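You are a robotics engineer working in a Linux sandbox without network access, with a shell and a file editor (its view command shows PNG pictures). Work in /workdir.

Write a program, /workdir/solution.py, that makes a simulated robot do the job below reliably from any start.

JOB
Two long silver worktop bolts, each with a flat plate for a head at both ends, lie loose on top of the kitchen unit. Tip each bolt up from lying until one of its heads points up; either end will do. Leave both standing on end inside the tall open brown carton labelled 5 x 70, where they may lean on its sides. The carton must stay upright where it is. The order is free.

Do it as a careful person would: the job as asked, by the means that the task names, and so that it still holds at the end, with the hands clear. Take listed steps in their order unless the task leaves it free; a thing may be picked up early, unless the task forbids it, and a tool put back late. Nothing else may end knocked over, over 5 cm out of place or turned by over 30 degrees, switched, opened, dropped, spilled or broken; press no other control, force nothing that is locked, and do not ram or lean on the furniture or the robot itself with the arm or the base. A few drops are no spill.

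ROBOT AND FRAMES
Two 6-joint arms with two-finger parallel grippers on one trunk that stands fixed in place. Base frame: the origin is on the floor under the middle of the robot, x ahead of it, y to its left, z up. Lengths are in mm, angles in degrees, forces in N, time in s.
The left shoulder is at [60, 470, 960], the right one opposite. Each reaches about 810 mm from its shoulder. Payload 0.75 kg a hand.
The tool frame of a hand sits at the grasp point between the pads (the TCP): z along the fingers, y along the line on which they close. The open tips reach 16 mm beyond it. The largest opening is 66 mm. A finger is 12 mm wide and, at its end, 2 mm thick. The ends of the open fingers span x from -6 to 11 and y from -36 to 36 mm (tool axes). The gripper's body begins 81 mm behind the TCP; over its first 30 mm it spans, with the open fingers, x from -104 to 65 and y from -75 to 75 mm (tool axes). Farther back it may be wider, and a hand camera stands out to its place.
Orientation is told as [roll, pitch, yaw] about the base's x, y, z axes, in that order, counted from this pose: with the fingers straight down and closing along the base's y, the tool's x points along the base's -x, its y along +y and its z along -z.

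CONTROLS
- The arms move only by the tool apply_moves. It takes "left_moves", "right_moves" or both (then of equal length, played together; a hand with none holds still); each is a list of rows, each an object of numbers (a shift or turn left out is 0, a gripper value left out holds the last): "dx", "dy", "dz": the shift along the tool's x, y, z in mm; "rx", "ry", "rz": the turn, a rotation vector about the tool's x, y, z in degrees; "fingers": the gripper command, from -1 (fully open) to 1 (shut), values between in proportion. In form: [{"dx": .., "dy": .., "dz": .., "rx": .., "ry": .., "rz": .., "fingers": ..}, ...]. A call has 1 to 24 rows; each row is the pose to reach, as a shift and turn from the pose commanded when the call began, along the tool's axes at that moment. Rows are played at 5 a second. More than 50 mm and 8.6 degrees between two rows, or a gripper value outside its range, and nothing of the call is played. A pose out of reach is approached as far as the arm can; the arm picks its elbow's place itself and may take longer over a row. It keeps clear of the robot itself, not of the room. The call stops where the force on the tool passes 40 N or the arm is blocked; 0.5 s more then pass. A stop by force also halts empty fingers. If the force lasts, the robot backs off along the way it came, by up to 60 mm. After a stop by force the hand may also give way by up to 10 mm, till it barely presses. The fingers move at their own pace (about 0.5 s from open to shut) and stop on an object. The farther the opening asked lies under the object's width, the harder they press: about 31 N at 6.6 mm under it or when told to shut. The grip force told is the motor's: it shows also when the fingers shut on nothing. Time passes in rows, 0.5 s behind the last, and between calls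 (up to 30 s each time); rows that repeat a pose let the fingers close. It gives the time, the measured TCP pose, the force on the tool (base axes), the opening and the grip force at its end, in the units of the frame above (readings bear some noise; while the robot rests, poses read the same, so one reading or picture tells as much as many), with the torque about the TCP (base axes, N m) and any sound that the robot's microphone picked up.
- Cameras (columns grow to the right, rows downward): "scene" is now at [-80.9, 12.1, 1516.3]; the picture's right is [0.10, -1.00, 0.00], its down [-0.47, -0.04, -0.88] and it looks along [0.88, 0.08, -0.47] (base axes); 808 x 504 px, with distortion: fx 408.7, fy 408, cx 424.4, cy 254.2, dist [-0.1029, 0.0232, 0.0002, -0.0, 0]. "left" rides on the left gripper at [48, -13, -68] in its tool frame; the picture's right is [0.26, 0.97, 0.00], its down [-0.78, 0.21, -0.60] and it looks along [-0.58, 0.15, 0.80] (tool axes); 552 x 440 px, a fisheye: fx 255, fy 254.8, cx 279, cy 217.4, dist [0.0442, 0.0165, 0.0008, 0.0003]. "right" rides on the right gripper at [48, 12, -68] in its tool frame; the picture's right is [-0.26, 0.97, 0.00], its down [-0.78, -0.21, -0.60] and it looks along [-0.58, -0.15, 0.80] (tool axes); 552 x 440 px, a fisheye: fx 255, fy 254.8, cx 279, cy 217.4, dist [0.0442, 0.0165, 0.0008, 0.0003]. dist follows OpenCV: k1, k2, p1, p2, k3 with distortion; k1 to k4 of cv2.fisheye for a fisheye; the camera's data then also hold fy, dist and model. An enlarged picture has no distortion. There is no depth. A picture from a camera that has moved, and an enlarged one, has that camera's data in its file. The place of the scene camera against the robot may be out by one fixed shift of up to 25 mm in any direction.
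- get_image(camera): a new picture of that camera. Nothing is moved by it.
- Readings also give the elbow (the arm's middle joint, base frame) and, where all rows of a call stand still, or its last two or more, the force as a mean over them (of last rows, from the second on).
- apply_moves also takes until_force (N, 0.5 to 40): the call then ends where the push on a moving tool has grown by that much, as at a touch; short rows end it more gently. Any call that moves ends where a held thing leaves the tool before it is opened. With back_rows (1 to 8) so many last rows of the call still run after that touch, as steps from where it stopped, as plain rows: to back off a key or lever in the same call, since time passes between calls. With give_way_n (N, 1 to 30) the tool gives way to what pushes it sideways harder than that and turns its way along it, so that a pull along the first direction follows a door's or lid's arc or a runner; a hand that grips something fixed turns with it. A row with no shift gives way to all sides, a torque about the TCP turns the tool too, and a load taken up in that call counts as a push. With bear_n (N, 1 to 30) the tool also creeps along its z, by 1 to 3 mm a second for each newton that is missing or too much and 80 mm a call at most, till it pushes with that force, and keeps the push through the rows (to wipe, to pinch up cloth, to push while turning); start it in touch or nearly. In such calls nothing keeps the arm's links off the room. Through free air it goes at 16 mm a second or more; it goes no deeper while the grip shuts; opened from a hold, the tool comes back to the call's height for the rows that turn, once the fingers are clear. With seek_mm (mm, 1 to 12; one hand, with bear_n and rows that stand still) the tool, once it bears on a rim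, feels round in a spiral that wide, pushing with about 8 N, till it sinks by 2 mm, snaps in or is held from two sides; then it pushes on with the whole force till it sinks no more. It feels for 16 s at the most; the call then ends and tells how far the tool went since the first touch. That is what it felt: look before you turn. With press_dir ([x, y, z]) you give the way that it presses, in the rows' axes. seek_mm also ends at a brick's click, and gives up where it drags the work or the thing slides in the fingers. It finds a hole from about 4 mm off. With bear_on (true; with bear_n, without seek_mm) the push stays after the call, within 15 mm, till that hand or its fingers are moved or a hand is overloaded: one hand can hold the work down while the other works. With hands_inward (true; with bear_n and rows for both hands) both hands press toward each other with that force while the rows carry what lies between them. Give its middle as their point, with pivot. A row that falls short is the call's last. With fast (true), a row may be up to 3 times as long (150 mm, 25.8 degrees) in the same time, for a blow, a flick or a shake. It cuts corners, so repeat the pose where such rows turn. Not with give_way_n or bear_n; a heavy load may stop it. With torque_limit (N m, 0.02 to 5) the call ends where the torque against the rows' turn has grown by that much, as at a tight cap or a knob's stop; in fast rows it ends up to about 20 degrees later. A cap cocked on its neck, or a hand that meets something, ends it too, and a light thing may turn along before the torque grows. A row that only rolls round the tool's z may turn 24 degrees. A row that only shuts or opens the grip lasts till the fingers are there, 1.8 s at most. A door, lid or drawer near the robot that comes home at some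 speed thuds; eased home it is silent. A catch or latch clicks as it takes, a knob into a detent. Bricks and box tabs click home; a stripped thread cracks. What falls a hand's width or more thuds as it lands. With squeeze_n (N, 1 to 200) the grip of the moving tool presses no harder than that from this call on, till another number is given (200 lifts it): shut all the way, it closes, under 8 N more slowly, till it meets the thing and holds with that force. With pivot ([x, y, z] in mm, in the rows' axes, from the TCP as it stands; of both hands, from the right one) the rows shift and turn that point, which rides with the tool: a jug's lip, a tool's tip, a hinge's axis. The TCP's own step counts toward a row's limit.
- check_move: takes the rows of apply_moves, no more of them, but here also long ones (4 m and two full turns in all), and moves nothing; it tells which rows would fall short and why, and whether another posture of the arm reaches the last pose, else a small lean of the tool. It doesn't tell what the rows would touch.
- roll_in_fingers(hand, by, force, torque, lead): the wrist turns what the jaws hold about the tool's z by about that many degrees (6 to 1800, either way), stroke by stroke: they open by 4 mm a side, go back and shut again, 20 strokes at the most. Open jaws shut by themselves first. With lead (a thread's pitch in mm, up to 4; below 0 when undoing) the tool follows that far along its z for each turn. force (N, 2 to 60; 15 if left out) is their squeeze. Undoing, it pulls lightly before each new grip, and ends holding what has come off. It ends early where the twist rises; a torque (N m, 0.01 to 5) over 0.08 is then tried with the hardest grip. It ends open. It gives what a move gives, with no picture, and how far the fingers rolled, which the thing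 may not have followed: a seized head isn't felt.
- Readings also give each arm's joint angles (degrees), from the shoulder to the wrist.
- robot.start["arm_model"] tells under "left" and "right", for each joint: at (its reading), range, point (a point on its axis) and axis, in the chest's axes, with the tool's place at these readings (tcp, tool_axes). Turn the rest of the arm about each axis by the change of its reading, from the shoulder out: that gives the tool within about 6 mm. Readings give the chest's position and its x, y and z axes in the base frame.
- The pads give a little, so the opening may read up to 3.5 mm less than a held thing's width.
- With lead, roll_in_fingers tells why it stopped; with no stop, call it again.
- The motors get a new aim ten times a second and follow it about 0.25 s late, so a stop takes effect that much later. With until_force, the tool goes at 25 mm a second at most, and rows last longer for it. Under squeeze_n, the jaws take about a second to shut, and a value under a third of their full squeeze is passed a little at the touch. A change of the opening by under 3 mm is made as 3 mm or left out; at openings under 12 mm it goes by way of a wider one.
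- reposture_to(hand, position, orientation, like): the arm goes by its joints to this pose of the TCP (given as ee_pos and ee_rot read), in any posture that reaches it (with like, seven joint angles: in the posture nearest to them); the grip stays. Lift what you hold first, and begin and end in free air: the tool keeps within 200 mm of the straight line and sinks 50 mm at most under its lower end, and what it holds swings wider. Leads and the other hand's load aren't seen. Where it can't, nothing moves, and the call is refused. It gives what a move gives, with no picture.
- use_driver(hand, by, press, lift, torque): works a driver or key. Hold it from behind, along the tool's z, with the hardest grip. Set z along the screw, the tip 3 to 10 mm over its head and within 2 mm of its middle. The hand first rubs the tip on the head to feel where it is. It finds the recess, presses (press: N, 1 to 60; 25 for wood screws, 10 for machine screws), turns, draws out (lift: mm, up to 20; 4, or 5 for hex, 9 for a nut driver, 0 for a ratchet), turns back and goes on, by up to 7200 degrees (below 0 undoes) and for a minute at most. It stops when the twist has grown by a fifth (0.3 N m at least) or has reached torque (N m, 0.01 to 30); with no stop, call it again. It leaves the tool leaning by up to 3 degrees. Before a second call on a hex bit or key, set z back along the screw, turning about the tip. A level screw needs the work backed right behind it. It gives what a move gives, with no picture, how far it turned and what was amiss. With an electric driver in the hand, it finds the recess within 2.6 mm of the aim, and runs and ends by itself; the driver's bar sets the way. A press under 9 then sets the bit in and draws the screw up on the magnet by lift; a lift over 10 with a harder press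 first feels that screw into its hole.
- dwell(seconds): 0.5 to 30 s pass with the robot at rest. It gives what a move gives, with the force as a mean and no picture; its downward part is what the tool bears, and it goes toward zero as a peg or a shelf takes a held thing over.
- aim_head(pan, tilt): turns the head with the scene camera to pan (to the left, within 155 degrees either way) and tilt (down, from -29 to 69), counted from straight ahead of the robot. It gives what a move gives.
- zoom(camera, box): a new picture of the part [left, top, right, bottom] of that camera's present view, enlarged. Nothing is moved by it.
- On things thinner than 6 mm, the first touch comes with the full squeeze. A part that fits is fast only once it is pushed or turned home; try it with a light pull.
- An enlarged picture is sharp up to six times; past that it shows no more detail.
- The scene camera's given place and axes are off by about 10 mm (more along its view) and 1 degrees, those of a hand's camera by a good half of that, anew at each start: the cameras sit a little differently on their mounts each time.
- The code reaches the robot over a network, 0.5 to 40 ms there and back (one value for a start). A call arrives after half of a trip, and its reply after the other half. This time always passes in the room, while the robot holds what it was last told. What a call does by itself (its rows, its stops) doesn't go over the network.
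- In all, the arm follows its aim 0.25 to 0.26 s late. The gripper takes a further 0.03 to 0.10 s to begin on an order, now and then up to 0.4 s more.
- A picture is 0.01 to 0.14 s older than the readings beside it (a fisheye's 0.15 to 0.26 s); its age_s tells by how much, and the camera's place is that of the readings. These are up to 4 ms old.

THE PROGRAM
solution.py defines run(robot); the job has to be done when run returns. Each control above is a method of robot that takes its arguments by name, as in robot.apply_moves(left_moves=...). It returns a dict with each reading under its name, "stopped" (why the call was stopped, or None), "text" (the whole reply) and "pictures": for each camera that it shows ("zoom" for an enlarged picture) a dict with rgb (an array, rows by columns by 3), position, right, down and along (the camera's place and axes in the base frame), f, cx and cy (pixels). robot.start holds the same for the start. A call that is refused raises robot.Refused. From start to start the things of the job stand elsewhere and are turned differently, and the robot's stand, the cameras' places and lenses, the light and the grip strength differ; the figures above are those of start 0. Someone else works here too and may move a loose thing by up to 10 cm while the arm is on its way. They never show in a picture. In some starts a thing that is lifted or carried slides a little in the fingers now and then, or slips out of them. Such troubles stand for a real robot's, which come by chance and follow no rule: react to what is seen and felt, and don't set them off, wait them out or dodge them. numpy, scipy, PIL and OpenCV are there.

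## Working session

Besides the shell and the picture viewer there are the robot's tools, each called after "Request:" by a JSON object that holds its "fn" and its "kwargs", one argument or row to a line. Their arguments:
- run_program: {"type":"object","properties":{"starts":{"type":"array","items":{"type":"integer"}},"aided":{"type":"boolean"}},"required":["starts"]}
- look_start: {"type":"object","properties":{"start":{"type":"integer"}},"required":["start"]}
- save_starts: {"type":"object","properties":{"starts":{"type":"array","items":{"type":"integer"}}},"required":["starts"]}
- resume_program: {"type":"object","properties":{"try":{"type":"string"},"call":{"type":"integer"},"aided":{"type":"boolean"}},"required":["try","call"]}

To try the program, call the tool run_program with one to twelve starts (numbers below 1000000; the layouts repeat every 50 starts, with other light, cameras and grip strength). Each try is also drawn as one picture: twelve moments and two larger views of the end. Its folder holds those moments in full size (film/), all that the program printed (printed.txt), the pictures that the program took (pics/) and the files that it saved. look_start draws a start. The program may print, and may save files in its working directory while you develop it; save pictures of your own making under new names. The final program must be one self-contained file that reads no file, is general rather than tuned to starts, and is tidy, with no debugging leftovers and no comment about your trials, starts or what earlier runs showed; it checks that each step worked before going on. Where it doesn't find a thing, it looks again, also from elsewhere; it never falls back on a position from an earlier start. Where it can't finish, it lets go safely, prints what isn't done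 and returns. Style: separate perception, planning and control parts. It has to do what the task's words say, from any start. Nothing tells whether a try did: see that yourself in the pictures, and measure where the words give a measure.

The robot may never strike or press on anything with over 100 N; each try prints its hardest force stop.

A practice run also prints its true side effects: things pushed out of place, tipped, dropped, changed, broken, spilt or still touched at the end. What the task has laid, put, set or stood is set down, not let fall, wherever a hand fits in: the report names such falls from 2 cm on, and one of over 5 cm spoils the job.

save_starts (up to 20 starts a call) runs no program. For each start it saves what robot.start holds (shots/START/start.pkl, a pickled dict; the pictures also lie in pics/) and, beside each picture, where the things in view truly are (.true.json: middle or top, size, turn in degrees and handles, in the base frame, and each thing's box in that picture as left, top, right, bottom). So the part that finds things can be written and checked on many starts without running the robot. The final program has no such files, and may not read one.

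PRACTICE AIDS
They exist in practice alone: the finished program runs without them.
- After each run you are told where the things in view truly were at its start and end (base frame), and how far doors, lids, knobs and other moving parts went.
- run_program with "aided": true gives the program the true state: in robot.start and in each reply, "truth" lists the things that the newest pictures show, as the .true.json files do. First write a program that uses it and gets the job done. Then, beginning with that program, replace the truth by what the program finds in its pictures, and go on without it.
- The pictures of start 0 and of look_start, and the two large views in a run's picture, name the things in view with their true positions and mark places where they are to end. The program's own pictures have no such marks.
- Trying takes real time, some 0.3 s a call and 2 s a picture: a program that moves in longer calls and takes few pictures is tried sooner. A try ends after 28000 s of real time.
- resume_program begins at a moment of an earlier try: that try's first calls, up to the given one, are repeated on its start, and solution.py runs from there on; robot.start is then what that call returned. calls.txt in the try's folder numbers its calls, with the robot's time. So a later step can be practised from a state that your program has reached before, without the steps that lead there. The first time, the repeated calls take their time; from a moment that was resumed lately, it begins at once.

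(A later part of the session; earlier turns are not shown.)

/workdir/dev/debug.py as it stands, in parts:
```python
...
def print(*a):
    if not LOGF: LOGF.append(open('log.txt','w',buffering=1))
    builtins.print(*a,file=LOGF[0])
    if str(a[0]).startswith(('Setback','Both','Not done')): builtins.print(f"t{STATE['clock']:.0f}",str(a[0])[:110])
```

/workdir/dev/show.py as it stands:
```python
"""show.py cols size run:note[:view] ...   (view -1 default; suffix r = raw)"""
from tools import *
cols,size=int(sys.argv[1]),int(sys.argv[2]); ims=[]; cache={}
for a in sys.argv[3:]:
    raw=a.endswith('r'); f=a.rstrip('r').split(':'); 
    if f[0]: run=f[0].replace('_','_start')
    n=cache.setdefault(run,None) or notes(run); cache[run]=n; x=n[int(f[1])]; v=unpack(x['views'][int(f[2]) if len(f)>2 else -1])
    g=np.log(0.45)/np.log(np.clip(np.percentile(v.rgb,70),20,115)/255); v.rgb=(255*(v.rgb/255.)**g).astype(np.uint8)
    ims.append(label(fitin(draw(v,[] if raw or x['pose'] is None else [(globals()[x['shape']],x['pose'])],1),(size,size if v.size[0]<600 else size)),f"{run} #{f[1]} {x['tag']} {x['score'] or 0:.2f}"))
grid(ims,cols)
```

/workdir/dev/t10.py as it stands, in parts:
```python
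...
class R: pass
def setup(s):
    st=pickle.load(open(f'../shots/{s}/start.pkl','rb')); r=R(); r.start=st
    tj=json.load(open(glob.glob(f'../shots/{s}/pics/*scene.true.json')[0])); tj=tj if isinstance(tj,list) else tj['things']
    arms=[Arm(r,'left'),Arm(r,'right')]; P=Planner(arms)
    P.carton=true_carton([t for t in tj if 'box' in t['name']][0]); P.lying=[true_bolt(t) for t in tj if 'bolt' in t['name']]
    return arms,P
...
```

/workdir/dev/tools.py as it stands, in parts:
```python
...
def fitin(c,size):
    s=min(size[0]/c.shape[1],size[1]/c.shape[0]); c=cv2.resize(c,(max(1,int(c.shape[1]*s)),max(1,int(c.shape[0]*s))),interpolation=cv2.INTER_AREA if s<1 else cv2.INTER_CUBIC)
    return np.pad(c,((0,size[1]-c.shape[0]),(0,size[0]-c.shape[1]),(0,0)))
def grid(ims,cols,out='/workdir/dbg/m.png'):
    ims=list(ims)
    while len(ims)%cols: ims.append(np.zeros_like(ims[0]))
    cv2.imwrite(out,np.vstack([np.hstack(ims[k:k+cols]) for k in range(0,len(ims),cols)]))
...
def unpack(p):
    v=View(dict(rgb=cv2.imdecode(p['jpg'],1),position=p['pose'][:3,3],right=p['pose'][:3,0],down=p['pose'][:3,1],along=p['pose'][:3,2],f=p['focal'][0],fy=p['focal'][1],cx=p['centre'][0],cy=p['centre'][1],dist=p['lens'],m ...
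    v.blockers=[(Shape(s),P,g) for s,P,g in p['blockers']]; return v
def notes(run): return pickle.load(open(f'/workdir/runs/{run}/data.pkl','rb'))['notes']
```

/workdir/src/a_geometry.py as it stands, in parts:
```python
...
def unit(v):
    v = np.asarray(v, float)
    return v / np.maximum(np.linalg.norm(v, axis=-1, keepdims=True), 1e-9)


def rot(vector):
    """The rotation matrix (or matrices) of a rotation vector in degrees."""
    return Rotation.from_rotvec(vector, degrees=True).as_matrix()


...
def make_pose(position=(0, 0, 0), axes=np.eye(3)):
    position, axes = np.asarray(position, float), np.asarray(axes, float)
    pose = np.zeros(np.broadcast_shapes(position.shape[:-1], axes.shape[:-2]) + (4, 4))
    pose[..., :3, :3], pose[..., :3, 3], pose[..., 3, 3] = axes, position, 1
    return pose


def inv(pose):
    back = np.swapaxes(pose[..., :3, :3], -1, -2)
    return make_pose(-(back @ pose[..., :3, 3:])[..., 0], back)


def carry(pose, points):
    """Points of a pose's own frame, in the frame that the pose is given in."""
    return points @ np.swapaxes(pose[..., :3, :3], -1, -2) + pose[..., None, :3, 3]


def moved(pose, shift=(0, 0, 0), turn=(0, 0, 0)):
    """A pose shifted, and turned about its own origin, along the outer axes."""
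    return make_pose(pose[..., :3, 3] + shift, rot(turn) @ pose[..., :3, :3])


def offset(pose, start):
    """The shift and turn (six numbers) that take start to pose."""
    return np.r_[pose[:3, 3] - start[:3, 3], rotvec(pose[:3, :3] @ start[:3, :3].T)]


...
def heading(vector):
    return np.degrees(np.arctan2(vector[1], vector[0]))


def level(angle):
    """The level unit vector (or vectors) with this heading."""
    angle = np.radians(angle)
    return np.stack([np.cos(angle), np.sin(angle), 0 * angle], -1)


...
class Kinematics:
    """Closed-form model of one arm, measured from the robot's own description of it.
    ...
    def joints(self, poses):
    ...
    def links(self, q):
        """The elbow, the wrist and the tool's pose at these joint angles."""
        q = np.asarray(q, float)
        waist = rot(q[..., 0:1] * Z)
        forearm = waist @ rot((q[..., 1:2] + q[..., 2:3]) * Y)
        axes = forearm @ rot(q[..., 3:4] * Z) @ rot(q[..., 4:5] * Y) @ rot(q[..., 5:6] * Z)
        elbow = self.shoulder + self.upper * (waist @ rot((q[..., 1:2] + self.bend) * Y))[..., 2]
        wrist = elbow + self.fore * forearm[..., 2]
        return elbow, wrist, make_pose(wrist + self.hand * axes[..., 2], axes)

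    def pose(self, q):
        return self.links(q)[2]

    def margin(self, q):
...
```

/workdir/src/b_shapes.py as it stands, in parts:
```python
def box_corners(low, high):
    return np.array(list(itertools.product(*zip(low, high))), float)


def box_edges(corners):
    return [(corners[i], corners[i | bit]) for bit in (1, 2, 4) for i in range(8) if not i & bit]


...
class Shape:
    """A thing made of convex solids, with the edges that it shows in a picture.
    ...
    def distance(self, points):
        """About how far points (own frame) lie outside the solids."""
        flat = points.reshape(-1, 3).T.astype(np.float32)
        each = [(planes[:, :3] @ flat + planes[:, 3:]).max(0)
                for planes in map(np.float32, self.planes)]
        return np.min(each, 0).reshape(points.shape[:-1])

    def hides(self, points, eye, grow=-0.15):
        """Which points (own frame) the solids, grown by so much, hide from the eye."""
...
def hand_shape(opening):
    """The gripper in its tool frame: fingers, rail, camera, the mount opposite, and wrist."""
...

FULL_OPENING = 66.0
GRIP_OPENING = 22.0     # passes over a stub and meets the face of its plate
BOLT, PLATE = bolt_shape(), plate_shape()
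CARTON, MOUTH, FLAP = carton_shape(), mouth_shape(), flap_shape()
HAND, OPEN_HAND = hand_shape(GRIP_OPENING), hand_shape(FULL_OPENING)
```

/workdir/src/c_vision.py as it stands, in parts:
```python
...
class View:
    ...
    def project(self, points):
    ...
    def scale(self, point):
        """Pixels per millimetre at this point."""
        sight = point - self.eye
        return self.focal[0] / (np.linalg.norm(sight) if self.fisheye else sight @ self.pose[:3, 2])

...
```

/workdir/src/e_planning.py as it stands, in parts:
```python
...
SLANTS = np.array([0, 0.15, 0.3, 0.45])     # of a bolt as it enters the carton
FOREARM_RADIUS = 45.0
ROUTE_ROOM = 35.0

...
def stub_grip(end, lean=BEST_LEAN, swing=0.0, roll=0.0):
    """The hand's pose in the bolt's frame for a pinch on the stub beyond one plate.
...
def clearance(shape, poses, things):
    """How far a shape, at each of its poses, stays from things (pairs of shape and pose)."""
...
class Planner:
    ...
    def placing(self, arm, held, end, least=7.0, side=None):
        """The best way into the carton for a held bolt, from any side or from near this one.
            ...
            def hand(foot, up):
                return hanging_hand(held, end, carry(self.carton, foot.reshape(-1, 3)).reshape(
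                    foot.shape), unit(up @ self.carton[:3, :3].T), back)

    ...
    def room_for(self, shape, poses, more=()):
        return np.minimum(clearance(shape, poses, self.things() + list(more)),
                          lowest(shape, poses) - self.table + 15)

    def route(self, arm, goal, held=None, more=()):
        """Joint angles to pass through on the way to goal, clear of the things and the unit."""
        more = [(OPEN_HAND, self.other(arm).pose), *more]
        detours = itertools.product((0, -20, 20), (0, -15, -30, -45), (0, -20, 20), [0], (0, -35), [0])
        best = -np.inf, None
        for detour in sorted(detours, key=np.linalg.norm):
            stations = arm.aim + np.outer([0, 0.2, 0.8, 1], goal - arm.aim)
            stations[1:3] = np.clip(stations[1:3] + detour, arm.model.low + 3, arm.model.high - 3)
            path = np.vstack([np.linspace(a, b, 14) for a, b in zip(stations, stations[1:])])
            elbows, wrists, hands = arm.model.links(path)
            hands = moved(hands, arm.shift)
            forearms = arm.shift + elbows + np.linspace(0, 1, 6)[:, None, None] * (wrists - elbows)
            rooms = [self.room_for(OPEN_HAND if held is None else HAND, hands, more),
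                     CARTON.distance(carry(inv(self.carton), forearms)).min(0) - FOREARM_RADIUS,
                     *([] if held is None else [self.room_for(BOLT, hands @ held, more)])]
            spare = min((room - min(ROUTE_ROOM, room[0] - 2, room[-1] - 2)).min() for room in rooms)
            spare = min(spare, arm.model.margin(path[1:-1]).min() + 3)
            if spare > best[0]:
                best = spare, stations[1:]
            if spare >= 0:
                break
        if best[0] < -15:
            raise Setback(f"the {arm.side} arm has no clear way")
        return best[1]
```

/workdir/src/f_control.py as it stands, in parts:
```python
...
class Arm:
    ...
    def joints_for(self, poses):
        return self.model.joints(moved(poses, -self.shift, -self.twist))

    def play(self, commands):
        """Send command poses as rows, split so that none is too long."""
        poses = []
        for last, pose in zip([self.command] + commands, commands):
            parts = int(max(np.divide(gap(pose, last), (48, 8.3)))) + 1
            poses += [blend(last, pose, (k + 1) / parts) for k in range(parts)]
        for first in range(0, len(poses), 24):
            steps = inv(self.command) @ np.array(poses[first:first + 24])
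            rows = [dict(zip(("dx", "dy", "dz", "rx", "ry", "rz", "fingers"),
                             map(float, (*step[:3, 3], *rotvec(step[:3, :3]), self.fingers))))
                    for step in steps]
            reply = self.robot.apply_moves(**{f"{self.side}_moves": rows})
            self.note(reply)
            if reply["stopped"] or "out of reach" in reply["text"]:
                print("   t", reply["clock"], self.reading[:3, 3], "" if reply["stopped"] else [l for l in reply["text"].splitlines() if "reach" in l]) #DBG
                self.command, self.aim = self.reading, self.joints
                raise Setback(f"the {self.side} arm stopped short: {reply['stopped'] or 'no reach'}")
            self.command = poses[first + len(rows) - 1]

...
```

View /workdir/dbg/m.png

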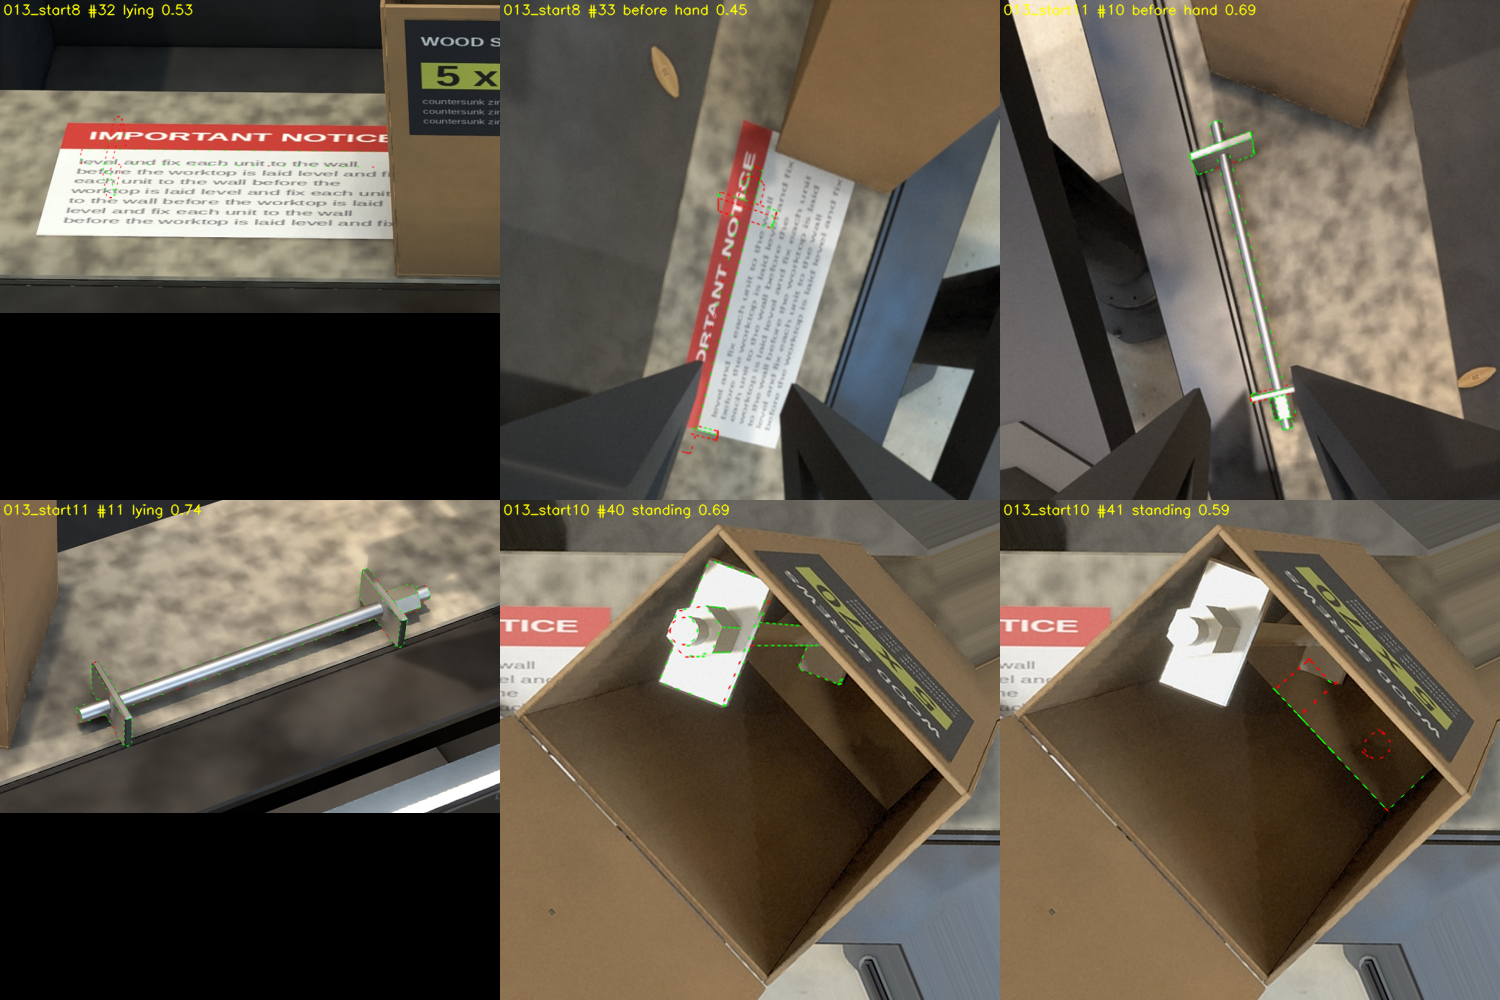

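```bash
cd /workdir/dev && python show.py 3 500 013_11:17 :18 :19 :6 :4 :16; grep -n 'register\|stereo' ../runs/013_start{7,9,12,13,14}/log.txt | awk -F: '{print $3}' | awk '{printf "%s %s %s | ", substr($4,1,1),$5,$6; if($4=="stereo") print ""}'
```

```text
r 0.76 n149 | r 0.76 n143 | r 0.82 n103 | s 0.71 n309 | 
r 0.74 n149 | r 0.76 n143 | r 0.83 n103 | s 0.65 n232 | 
r 0.76 n149 | r 0.77 n143 | r 0.84 n103 | s 0.76 n168 | 
r 0.78 n133 | r 0.79 n143 | r 0.85 n103 | s 0.00 n0 | 
r 0.76 n149 | r 0.74 n143 | r 0.83 n103 | s 0.68 n332 | 
r 0.76 n149 | r 0.76 n143 | r 0.83 n103 | s 0.74 n215 | 
r 0.80 n149 | r 0.79 n143 | r 0.85 n103 | s 0.73 n202 | 
r 0.81 n149 | r 0.85 n137 | r 0.87 n103 | s 0.00 n0 | 
r 0.83 n222 | r 0.88 n232 | r 0.84 n232 | s 0.79 n356 | 
r 0.84 n222 | r 0.87 n232 | r 0.84 n232 | s 0.79 n347 | 
r 0.84 n197 | r 0.85 n220 | r 0.84 n216 | s 0.77 n232 | 
r 0.84 n197 | r 0.86 n199 | r 0.89 n204 | s 0.49 n101 | 
r 0.86 n223 | r 0.84 n232 | r 0.87 n232 | s 0.75 n155 | 
r 0.84 n218 | r 0.85 n184 | r 0.88 n197 | s 0.53 n101 | 
r 0.84 n166 | r 0.83 n141 | r 0.87 n155 | s 0.70 n71 | 
r 0.83 n156 | r 0.82 n137 | r 0.84 n158 | s 0.50 n12 | 
r 0.83 n182 | r 0.84 n173 | r 0.83 n177 | s 0.74 n322 | 
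r 0.79 n182 | r 0.80 n173 | r 0.79 n177 | s 0.74 n335 | 
r 0.80 n161 | r 0.80 n173 | r 0.81 n173 | s 0.73 n227 | 
r 0.79 n129 | r 0.76 n131 | r 0.79 n130 | s 0.57 n33 | 
r 0.82 n182 | r 0.83 n173 | r 0.81 n177 | s 0.73 n274 | 
r 0.81 n182 | r 0.81 n173 | r 0.78 n177 | s 0.70 n392 | 
r 0.79 n182 | r 0.81 n173 | r 0.80 n177 | s 0.71 n393 | 
r 0.83 n182 | r 0.82 n173 | r 0.84 n177 | s 0.72 n276 | 
r 0.80 n161 | r 0.80 n155 | r 0.82 n157 | s 0.67 n96 | 
r 0.87 n232 | r 0.85 n219 | r 0.86 n232 | s 0.70 n391 | 
r 0.85 n232 | r 0.82 n227 | r 0.85 n225 | s 0.66 n251 | 
r 0.86 n232 | r 0.82 n232 | r 0.86 n227 | s 0.68 n253 | 
r 0.84 n201 | r 0.83 n179 | r 0.87 n165 | s 0.71 n97 | 
r 0.77 n188 | r 0.83 n103 | r 0.84 n125 | s 0.68 n95 | 
r 0.86 n232 | r 0.84 n232 | r 0.85 n232 | s 0.76 n366 | 
r 0.84 n232 | r 0.82 n232 | r 0.85 n232 | s 0.74 n431 | 
r 0.85 n226 | r 0.85 n232 | r 0.86 n232 | s 0.74 n283 | 
r 0.86 n200 | r 0.81 n225 | r 0.83 n214 | s 0.60 n84 | 
r 0.81 n153 | r 0.81 n159 | r 0.79 n156 | s 0.71 n441 | 
r 0.80 n153 | r 0.82 n160 | r 0.81 n156 | s 0.73 n314 | 
r 0.81 n153 | r 0.84 n160 | r 0.81 n156 | s 0.69 n179 | 
r 0.82 n153 | r 0.87 n159 | r 0.81 n156 | s 0.00 n0 | 
r 0.78 n154 | r 0.76 n160 | r 0.80 n156 | s 0.75 n348 | 
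r 0.75 n154 | r 0.75 n160 | r 0.77 n156 | s 0.76 n296 | 
r 0.75 n154 | r 0.75 n160 | r 0.77 n156 | s 0.70 n331 | 
r 0.76 n154 | r 0.77 n160 | r 0.77 n156 | s 0.69 n185 | 
r 0.72 n153 | r 0.76 n133 | r 0.76 n138 | s 0.46 n86 | 
```

View /workdir/dbg/m.png

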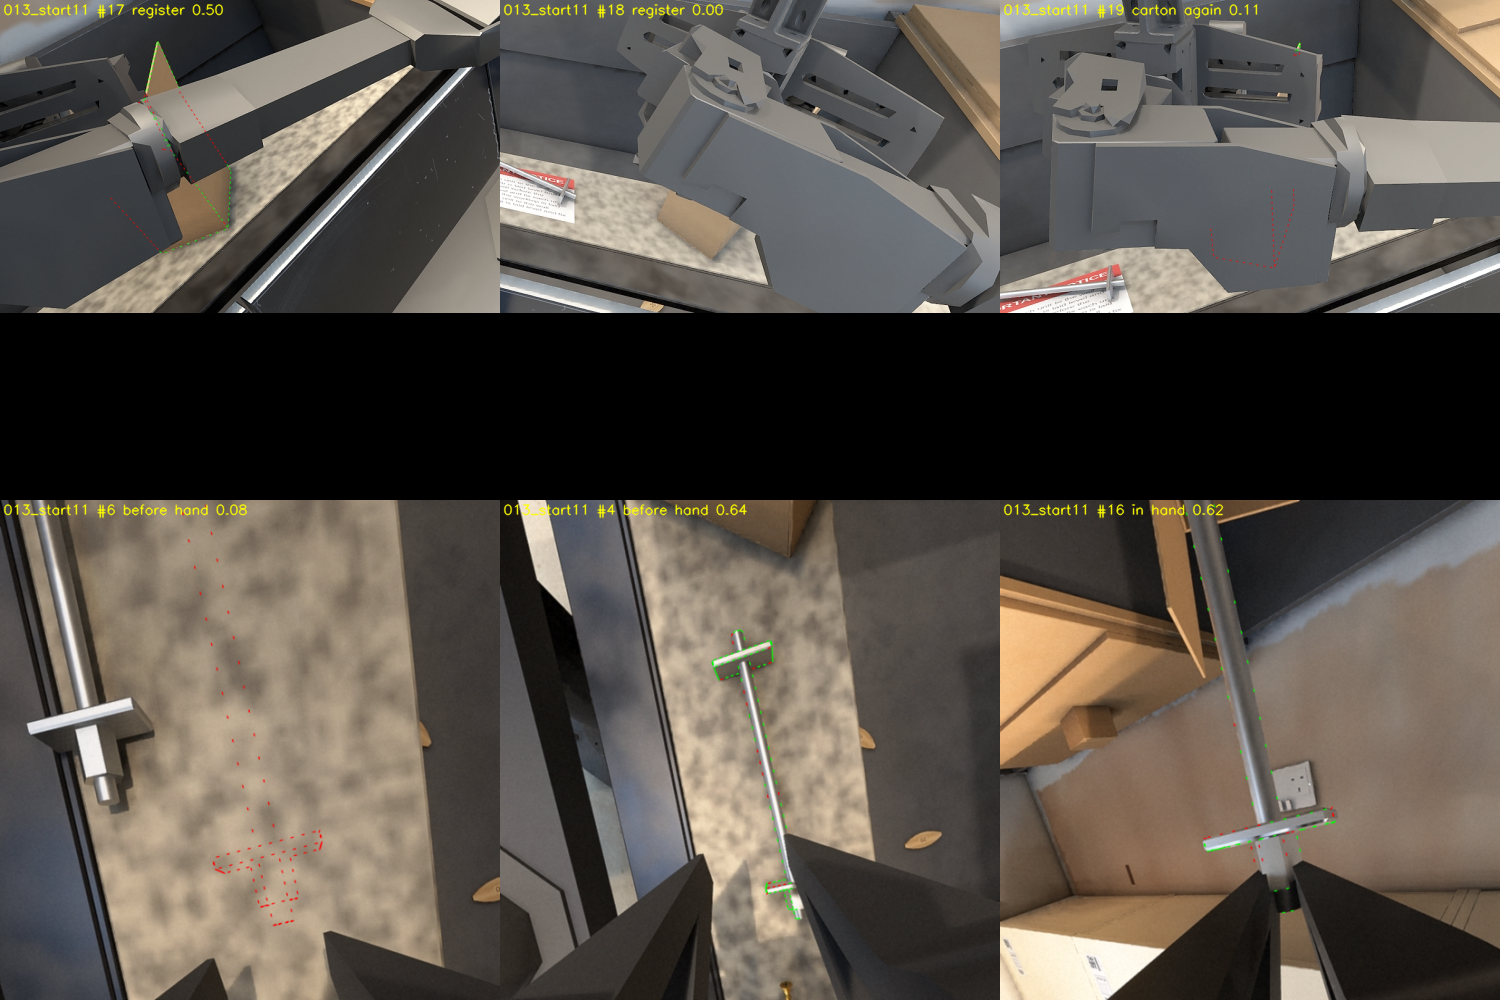

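```bash
cd /workdir/dev && cat > t16.py <<'E'
from tools import *
for run in sys.argv[1:]:
    N=notes(run); G={}
    for k,x in enumerate(N):
        if x['tag']=='register' and x['score']>.6:
            G.setdefault(tuple((x['views'][0]['pose'][:3,3]/10).round()),[]).append((x['views'][0]['pose'],x['pose']@make_pose(140*Z)))
    for key,L in G.items():
        o=np.array([offset(p,L[0][1]) for _,p in L]); e=np.array([v[:3,3] for v,_ in L]); s=unit(L[0][1][:3,3]-e[0])
        al=o[:,:3]@s; ac=np.linalg.norm(o[:,:3]-al[:,None]*s,axis=1)
        print(run,e[0].round(1),'eye sd',e.std(0).max().round(2),len(L),'along sd',al.std().round(2),'across max',ac.max().round(2),'rot sd',o[:,3:].std(0), 'rel0',offset(L[0][1],list(G.values())[-1][0][1]))
E
python t16.py 013_start7 013_start9 013_start12 013_start13 013_start14 013_start10
cat > t17.py <<'E'
from tools import *
st=pickle.load(open('../shots/11/start.pkl','rb')); K=Kinematics(st,'right'); print(K.upper,K.fore,K.hand,K.shoulder)
N=notes('013_start11'); ims=[]
for k in (17,18,19):
    v=unpack(N[k]['views'][0]); P=v.blockers[1][1]; P0=moved(P,-np.array([10,-5,-15.])*0); q=K.joints(P); e,w,_=K.links(q); print(q,e,w,P[:3,3])
    im=v.rgb[:,:,::-1].copy()
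    def line(a,b,c):
        p=v.project(np.linspace(a,b,10)); cv2.polylines(im,[p.astype(np.int32)],False,c,1)
    for s in HAND.solids[2:]:
        for a,b in box_edges(carry(P,s)): line(a,b,(0,255,0))
    line(e,w,(0,0,255)); line(w,P[:3,3],(0,0,255))
    for t in np.linspace(0,1,6):
        c=e+t*(w-e); cv2.circle(im,tuple(v.project(c).astype(int)),int(30*v.scale(c)),(255,255,0),1)
    ims.append(fitin(im,(800,500)))
grid(ims,2)
E
python t17.py
```

```text
013_start7 [-116.5  -78.8 1498.9] eye sd 0.09 8 along sd 0.36 across max 0.62 rot sd [0.01 0.11 0.04] rel0 [ 4.95  2.31  5.21 -0.23 -0.42 -0.  ]
013_start7 [-113.8   75.5 1498.9] eye sd 0.08 8 along sd 0.73 across max 0.56 rot sd [0.01 0.07 0.05] rel0 [-2.36 -4.82 -6.31 -0.21  0.19  0.12]
013_start7 [ -87.    -2.  1498.9] eye sd 0.12 8 along sd 0.34 across max 0.64 rot sd [0.01 0.11 0.04] rel0 [0. 0. 0. 0. 0. 0.]
013_start9 [-133.2  -94.6 1498.9] eye sd 0.09 8 along sd 0.93 across max 0.42 rot sd [0.03 0.09 0.06] rel0 [ 6.4   5.85  2.16 -0.21 -0.18  0.01]
013_start9 [-101.1   56.4 1498.9] eye sd 0.1 8 along sd 0.62 across max 0.43 rot sd [0.01 0.04 0.07] rel0 [-0.81 -8.52 -3.61  0.03  0.25  0.05]
013_start9 [ -89.6  -24.7 1498.9] eye sd 0.12 7 along sd 1.05 across max 0.41 rot sd [0.03 0.11 0.08] rel0 [ 0.07 -0.07 -0.03 -0.   -0.03 -0.03]
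013_start9 [ -89.7  -25.1 1498.9] eye sd 0.0 1 along sd 0.0 across max 0.0 rot sd [0. 0. 0.] rel0 [0. 0. 0. 0. 0. 0.]
013_start12 [-107.7  -67.2 1498.6] eye sd 0.11 9 along sd 0.33 across max 0.69 rot sd [0.04 0.06 0.16] rel0 [-1.88 -0.1  -1.12 -0.05  0.13  0.04]
013_start12 [-123.5   86.1 1498.6] eye sd 0.11 9 along sd 0.19 across max 0.76 rot sd [0.02 0.03 0.17] rel0 [ 1.9   1.73  0.32  0.01  0.01 -0.  ]
013_start12 [ -87.7   12.4 1498.6] eye sd 0.13 9 along sd 0.51 across max 0.67 rot sd [0.05 0.1  0.18] rel0 [0. 0. 0. 0. 0. 0.]
013_start13 [-108.9  -68.9 1498.6] eye sd 0.13 9 along sd 0.59 across max 0.2 rot sd [0.02 0.05 0.03] rel0 [  2.23 -15.08  -0.75  -0.35   0.01  -0.04]
013_start13 [-122.2   84.7 1498.6] eye sd 0.07 9 along sd 0.45 across max 0.22 rot sd [0.04 0.05 0.05] rel0 [-9.83 10.32 -3.39  0.27  0.27 -0.05]
013_start13 [ -87.6   10.6 1498.6] eye sd 0.12 9 along sd 0.62 across max 0.26 rot sd [0.03 0.04 0.02] rel0 [0. 0. 0. 0. 0. 0.]
013_start14 [-119.3  -81.9 1498.6] eye sd 0.1 9 along sd 0.35 across max 1.97 rot sd [0.34 0.17 0.2 ] rel0 [-9.03 -6.75 -6.54  0.42  0.13  0.06]
013_start14 [-111.2   72.2 1498.6] eye sd 0.14 9 along sd 0.5 across max 2.18 rot sd [0.37 0.2  0.13] rel0 [ 3.72 10.67  5.6   0.17 -0.43  0.09]
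013_start14 [ -87.2   -6.4 1498.6] eye sd 0.13 9 along sd 0.54 across max 2.12 rot sd [0.43 0.21 0.22] rel0 [0. 0. 0. 0. 0. 0.]
013_start10 [-117.9  -80.3 1498.7] eye sd 0.07 5 along sd 0.39 across max 0.14 rot sd [0.01 0.05 0.04] rel0 [ 3.48 15.35  3.83  0.2  -0.37  0.12]
013_start10 [-112.4   73.8 1498.7] eye sd 0.09 5 along sd 0.29 across max 0.08 rot sd [0.01 0.04 0.02] rel0 [  6.62 -13.56  -0.91  -0.47   0.14   0.1 ]
013_start10 [ -87.2   -4.3 1498.7] eye sd 0.05 5 along sd 0.3 across max 0.14 rot sd [0.03 0.05 0.06] rel0 [0. 0. 0. 0. 0. 0.]
305.80987557631295 300.03723102308487 199.70513263308985 [  60.1 -469.8  960. ]
[ 83.32  11.94  68.03 -76.86 115.24  85.29] [  74.1  -350.32 1241.16] [ 108.48  -56.88 1293.4 ] [ 274.27 -153.53 1238.12]
[ 83.33  11.85  68.14 -76.84 115.15  85.31] [  74.01 -350.75 1241.34] [ 108.31  -57.28 1293.51] [ 274.27 -153.63 1238.22]
[ 83.33  11.85  68.14 -76.84 115.15  85.31] [  74.01 -350.75 1241.34] [ 108.31  -57.28 1293.51] [ 274.27 -153.63 1238.22]
```

View /workdir/dbg/m.png

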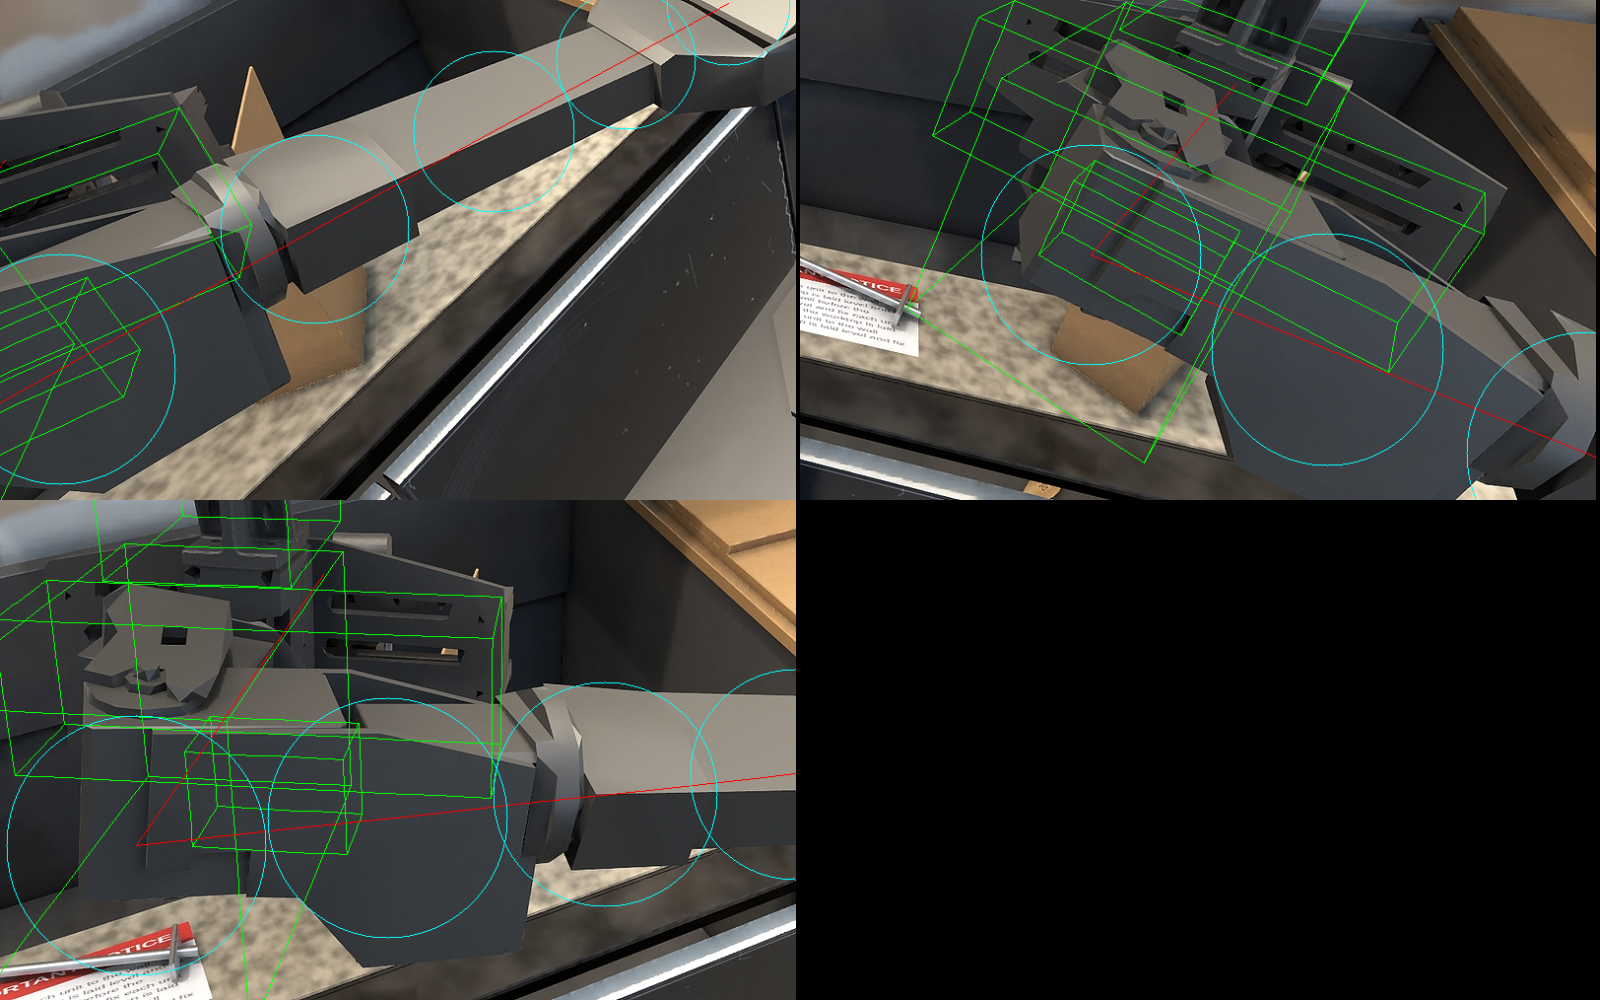

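```bash
cd /workdir && python - <<'E'
import re
def sub(f,a,b,n=1):
    s=open(f).read(); assert s.count(a)>=1,(f,a); open(f,'w').write(s.replace(a,b) if n==0 else s.replace(a,b,n))
sub('src/a_geometry.py','''        """The elbow, the wrist and the tool's pose at these joint angles."""
        q = np.asarray(q, float)
        waist = rot(q[..., 0:1] * Z)
        forearm = waist @ rot((q[..., 1:2] + q[..., 2:3]) * Y)
        axes = forearm @ rot(q[..., 3:4] * Z) @ rot(q[..., 4:5] * Y) @ rot(q[..., 5:6] * Z)
        elbow = self.shoulder + self.upper * (waist @ rot((q[..., 1:2] + self.bend) * Y))[..., 2]
        wrist = elbow + self.fore * forearm[..., 2]
        return elbow, wrist, make_pose(wrist + self.hand * axes[..., 2], axes)

    def pose(self, q):
        return self.links(q)[2]
''','''        """The poses of the forearm (at the wrist) and of the tool at these joint angles."""
        q = np.asarray(q, float)
        waist = rot(q[..., 0:1] * Z)
        forearm = waist @ rot((q[..., 1:2] + q[..., 2:3]) * Y) @ rot(q[..., 3:4] * Z)
        axes = forearm @ rot(q[..., 4:5] * Y) @ rot(q[..., 5:6] * Z)
        elbow = self.shoulder + self.upper * (waist @ rot((q[..., 1:2] + self.bend) * Y))[..., 2]
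        wrist = elbow + self.fore * forearm[..., 2]
        return make_pose(wrist, forearm), make_pose(wrist + self.hand * axes[..., 2], axes)

    def pose(self, q):
        return self.links(q)[1]
''')
sub('src/b_shapes.py','''FULL_OPENING = 66.0
''','''def forearm_shape():
    """The forearm, with z along it from the elbow and y along the wrist's pitch axis."""
    parts = [box_corners([-28, -42, -105], [28, 42, 20]),
             box_corners([-22, -22, -300], [22, 22, -105])]
    return Shape(parts, [edge for part in parts for edge in box_edges(part)], spacing=30.0)


FULL_OPENING = 66.0
''')
sub('src/b_shapes.py','''HAND, OPEN_HAND = hand_shape(GRIP_OPENING), hand_shape(FULL_OPENING)''','''HAND, OPEN_HAND, FOREARM = hand_shape(GRIP_OPENING), hand_shape(FULL_OPENING), forearm_shape()''')
sub('src/e_planning.py','''            elbows, wrists, hands = arm.model.links(path)
            hands = moved(hands, arm.shift)
            forearms = arm.shift + elbows + np.linspace(0, 1, 6)[:, None, None] * (wrists - elbows)
            rooms = [self.room_for(OPEN_HAND if held is None else HAND, hands, more),
                     CARTON.distance(carry(inv(self.carton), forearms)).min(0) - FOREARM_RADIUS,
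''','''            forearms, hands = (moved(link, arm.shift) for link in arm.model.links(path))
            rooms = [self.room_for(OPEN_HAND if held is None else HAND, hands, more),
                     clearance(FOREARM, forearms, [(CARTON, self.carton)]) - 10,
''')
sub('src/e_planning.py','FOREARM_RADIUS = 45.0\n','')
sub('src/f_control.py','''    def play(self, commands):''','''    def body(self, pose=None):
        """The hand and the forearm (pairs of shape and pose), now or with the hand at this pose."""
        shape, pose = (hand_shape(self.opening), self.pose) if pose is None else (HAND, pose)
        return [(shape, pose), (FOREARM, moved(self.model.links(self.joints_for(pose))[0], self.shift))]

    def play(self, commands):''')
E
cd dev && cat > t18.py <<'E'
from t10 import *
def eyes(P):
    pan=heading(P.carton[:3,3]-[-87,0,0])
    return [np.array([-206.,0,1499])+119*level(pan+a) for a in (-40,0,40)]
def sight(P,A,hand,held,end):
    pts=carry(hand@held,BOLT.corners[:16]); pts=carry(hand@held,np.outer(np.linspace(-70,70,15),X))
    out=[]
    for e in eyes(P):
        free=np.ones(len(pts),bool)
        for sh,p in A.body(hand)+[(CARTON,P.carton)]:
            b=inv(p); free&=~sh.hides(carry(b,pts),carry(b,e[None])[0],3)
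        out.append(free.mean())
    return np.array(out)
for s in map(int,sys.argv[1:]):
    arms,P=setup(s); print(s,P.carton[:2,3].round(),round(heading(P.carton[:3,0])))
    for A in arms:
        held=inv(stub_grip(1)); R=[]
        for side in range(0,360,10):
            import types
            src=P.placing
            _ar=np.arange
            pl=None
            def only(side):
                np.arange=lambda *a,**k:(np.array([0.]) if a==(-20,21,10.0) else _ar(*a,**k))
                try: return P.placing(A,held,1,7.0,side)
                finally: np.arange=_ar
            pl=only(side)
            if pl.worth>-np.inf: R.append((pl.worth,side,sight(P,A,pl.beside,held,1),sight(P,A,pl.above,held,1)))
        if R:
            b=max(R,key=lambda r:r[0]); g=[r for r in R if np.sort(r[3])[1]>=0.4]; g=max(g,key=lambda r:r[0]) if g else None
            print('   ',A.side,'best %.2f %d'%b[:2],b[2],b[3],' | seen:', ('%.2f %d'%g[:2],g[2],g[3]) if g and g is not b else ('same' if g else 'NONE'))
E
python t18.py $(seq 0 29)
```

```text
0 [490.  13.] 133
    left best -0.15 110 [0.87 0.87 0.87] [0.73 0.8  0.87]  | seen: same
1 [ 394. -149.] -75
    left best -0.26 140 [0.73 0.2  0.  ] [0.53 0.   0.  ]  | seen: ('-0.28 100', array([0.87, 0.87, 0.87]), array([0.87, 0.87, 0.8 ]))
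    right best -0.06 210 [0.53 0.8  0.8 ] [0.53 0.67 0.8 ]  | seen: same
2 [ 371. -193.] -65
    left best -0.47 130 [0.8  0.73 0.6 ] [0.73 0.67 0.  ]  | seen: same
    right best -0.06 210 [0.8  0.8  0.87] [0.53 0.8  0.8 ]  | seen: same
3 [374.  52.] 159
    left best -0.06 80 [0.93 0.87 0.87] [0.87 0.87 0.87]  | seen: same
4 [430. -33.] -69
    left best -0.15 140 [0.8  0.73 0.2 ] [0.8  0.47 0.33]  | seen: same
    right best -0.06 210 [0.47 0.4  0.8 ] [0.6  0.53 0.6 ]  | seen: same
5 [ 435. -134.] -127
    left best -0.24 140 [0.73 0.4  0.  ] [0.67 0.   0.  ]  | seen: ('-0.33 100', array([0.87, 0.87, 0.87]), array([0.87, 0.87, 0.87]))
    right best -0.07 210 [0.53 0.8  0.8 ] [0.6 0.6 0.8]  | seen: same
6 [400. -70.] 115
    left best -0.15 100 [0.87 0.87 0.87] [0.73 0.8  0.8 ]  | seen: same
    right best -0.28 290 [0.93 0.93 1.  ] [0.8  0.8  0.87]  | seen: same
7 [478.  -1.] 87
    left best -0.25 90 [0.93 0.87 0.87] [0.67 0.67 0.67]  | seen: same
    right best -0.24 270 [0.87 0.87 0.93] [0.67 0.73 0.67]  | seen: same
8 [412.  22.] -90
    left best -0.06 100 [0.87 0.87 0.87] [0.87 0.87 0.87]  | seen: same
    right best -0.08 220 [0.47 0.73 0.8 ] [0.53 0.53 0.8 ]  | seen: same
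9 [ 440. -104.] -111
    left best -0.24 140 [0.8  0.73 0.  ] [0.73 0.13 0.  ]  | seen: ('-0.25 100', array([0.87, 0.87, 0.87]), array([0.87, 0.87, 0.87]))
    right best -0.06 210 [0.53 0.8  0.8 ] [0.6  0.53 0.8 ]  | seen: same
10 [385.   8.] 44
    right best -0.06 250 [0.87 0.87 0.87] [0.87 0.8  0.8 ]  | seen: same
11 [ 393. -229.] 143
    right best -0.54 150 [0. 0. 0.] [0. 0. 0.]  | seen: NONE
12 [434.  39.] 34
    right best -0.15 250 [0.87 0.87 0.87] [0.87 0.87 0.87]  | seen: same
13 [409.  31.] -63
    left best -0.06 150 [0.8 0.4 0.4] [0.6  0.47 0.6 ]  | seen: same
    right best -0.15 210 [0.   0.07 0.73] [0.33 0.13 0.33]  | seen: ('-0.15 220', array([0.2 , 0.73, 0.8 ]), array([0.27, 0.47, 0.8 ]))
14 [417. -35.] 114
    left best -0.15 100 [0.87 0.87 0.87] [0.73 0.73 0.73]  | seen: same
    right best -0.33 290 [0.93 1.   1.  ] [0.73 0.8  0.87]  | seen: same
15 [370.  13.] -61
    left best -0.06 140 [0.8 0.8 0.4] [0.8  0.47 0.47]  | seen: same
    right best -0.06 210 [0.33 0.27 0.67] [0.53 0.4  0.47]  | seen: same
16 [441.  49.] -90
    left best -0.06 110 [0.87 0.87 0.87] [0.87 0.87 0.87]  | seen: same
    right best -0.15 210 [0.13 0.13 0.6 ] [0.4  0.27 0.4 ]  | seen: same
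17 [ 373. -196.] 179
    left best -0.44 100 [0.87 0.87 0.8 ] [0.87 0.8  0.8 ]  | seen: same
    right best -0.36 160 [0.   0.   0.13] [0.2  0.2  0.33]  | seen: ('-0.44 180', array([0.2, 0.4, 0.4]), array([0.33, 0.47, 0.53]))
18 [431.  29.] 157
    left best -0.06 110 [0.87 0.87 0.87] [0.87 0.87 0.87]  | seen: same
19 [435.  51.] -40
    left best -0.06 150 [0.8  0.47 0.47] [0.67 0.53 0.6 ]  | seen: same
    right best -0.15 210 [0.13 0.07 0.6 ] [0.33 0.2  0.4 ]  | seen: ('-0.15 250', array([0.87, 0.87, 0.87]), array([0.8 , 0.87, 0.87]))
20 [445. -40.] -103
    left best -0.15 150 [0.67 0.13 0.13] [0.4  0.27 0.4 ]  | seen: same
    right best -0.06 210 [0.47 0.47 0.8 ] [0.67 0.53 0.6 ]  | seen: same
21 [427. -43.] -154
    left best -0.15 100 [0.87 0.87 0.87] [0.87 0.87 0.87]  | seen: same
    right best -0.16 210 [0.13 0.6  0.8 ] [0.27 0.33 0.8 ]  | seen: ('-0.36 200', array([0.53, 0.4 , 0.47]), array([0.4, 0.6, 0.6]))
22 [399.  24.] -4
    left best -0.50 170 [0. 0. 0.] [0.27 0.   0.  ]  | seen: NONE
    right best -0.06 250 [0.87 0.87 0.87] [0.87 0.87 0.87]  | seen: same
23 [382.  -7.] -121
    left best -0.06 100 [0.87 0.87 0.87] [0.87 0.87 0.87]  | seen: same
    right best -0.06 210 [0.4  0.33 0.8 ] [0.53 0.47 0.53]  | seen: same
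24 [ 394. -179.] 30
    right best -0.06 240 [0.87 0.87 0.87] [0.8  0.8  0.73]  | seen: same
25 [384.   6.] -25
    left best -0.18 150 [0.8  0.27 0.  ] [0.6  0.13 0.2 ]  | seen: ('-0.40 160', array([0.4 , 0.27, 0.13]), array([0.53, 0.53, 0.27]))
    right best -0.06 210 [0.4  0.27 0.73] [0.6  0.47 0.53]  | seen: same
26 [409.  25.] 174
    left best -0.06 100 [0.87 0.87 0.87] [0.87 0.87 0.87]  | seen: same
    right best -0.88 180 [0. 0. 0.] [0. 0. 0.]  | seen: NONE
27 [ 440. -179.] -154
    left best -1.19 130 [0.8  0.73 0.2 ] [0.8  0.53 0.07]  | seen: same
    right best -0.36 160 [0.   0.   0.27] [0.2  0.27 0.4 ]  | seen: ('-0.36 170', array([0.2 , 0.2 , 0.33]), array([0.4 , 0.33, 0.4 ]))
28 [509.   8.] -83
    left best -0.15 150 [0.8  0.33 0.27] [0.53 0.4  0.47]  | seen: same
    right best -0.15 210 [0.27 0.33 0.8 ] [0.47 0.4  0.47]  | seen: same
29 [ 375. -152.] 97
    left best -0.25 100 [0.87 0.87 0.87] [0.73 0.73 0.67]  | seen: same
    right best -0.07 280 [0.93 0.93 0.93] [0.73 0.73 0.8 ]  | seen: same
```

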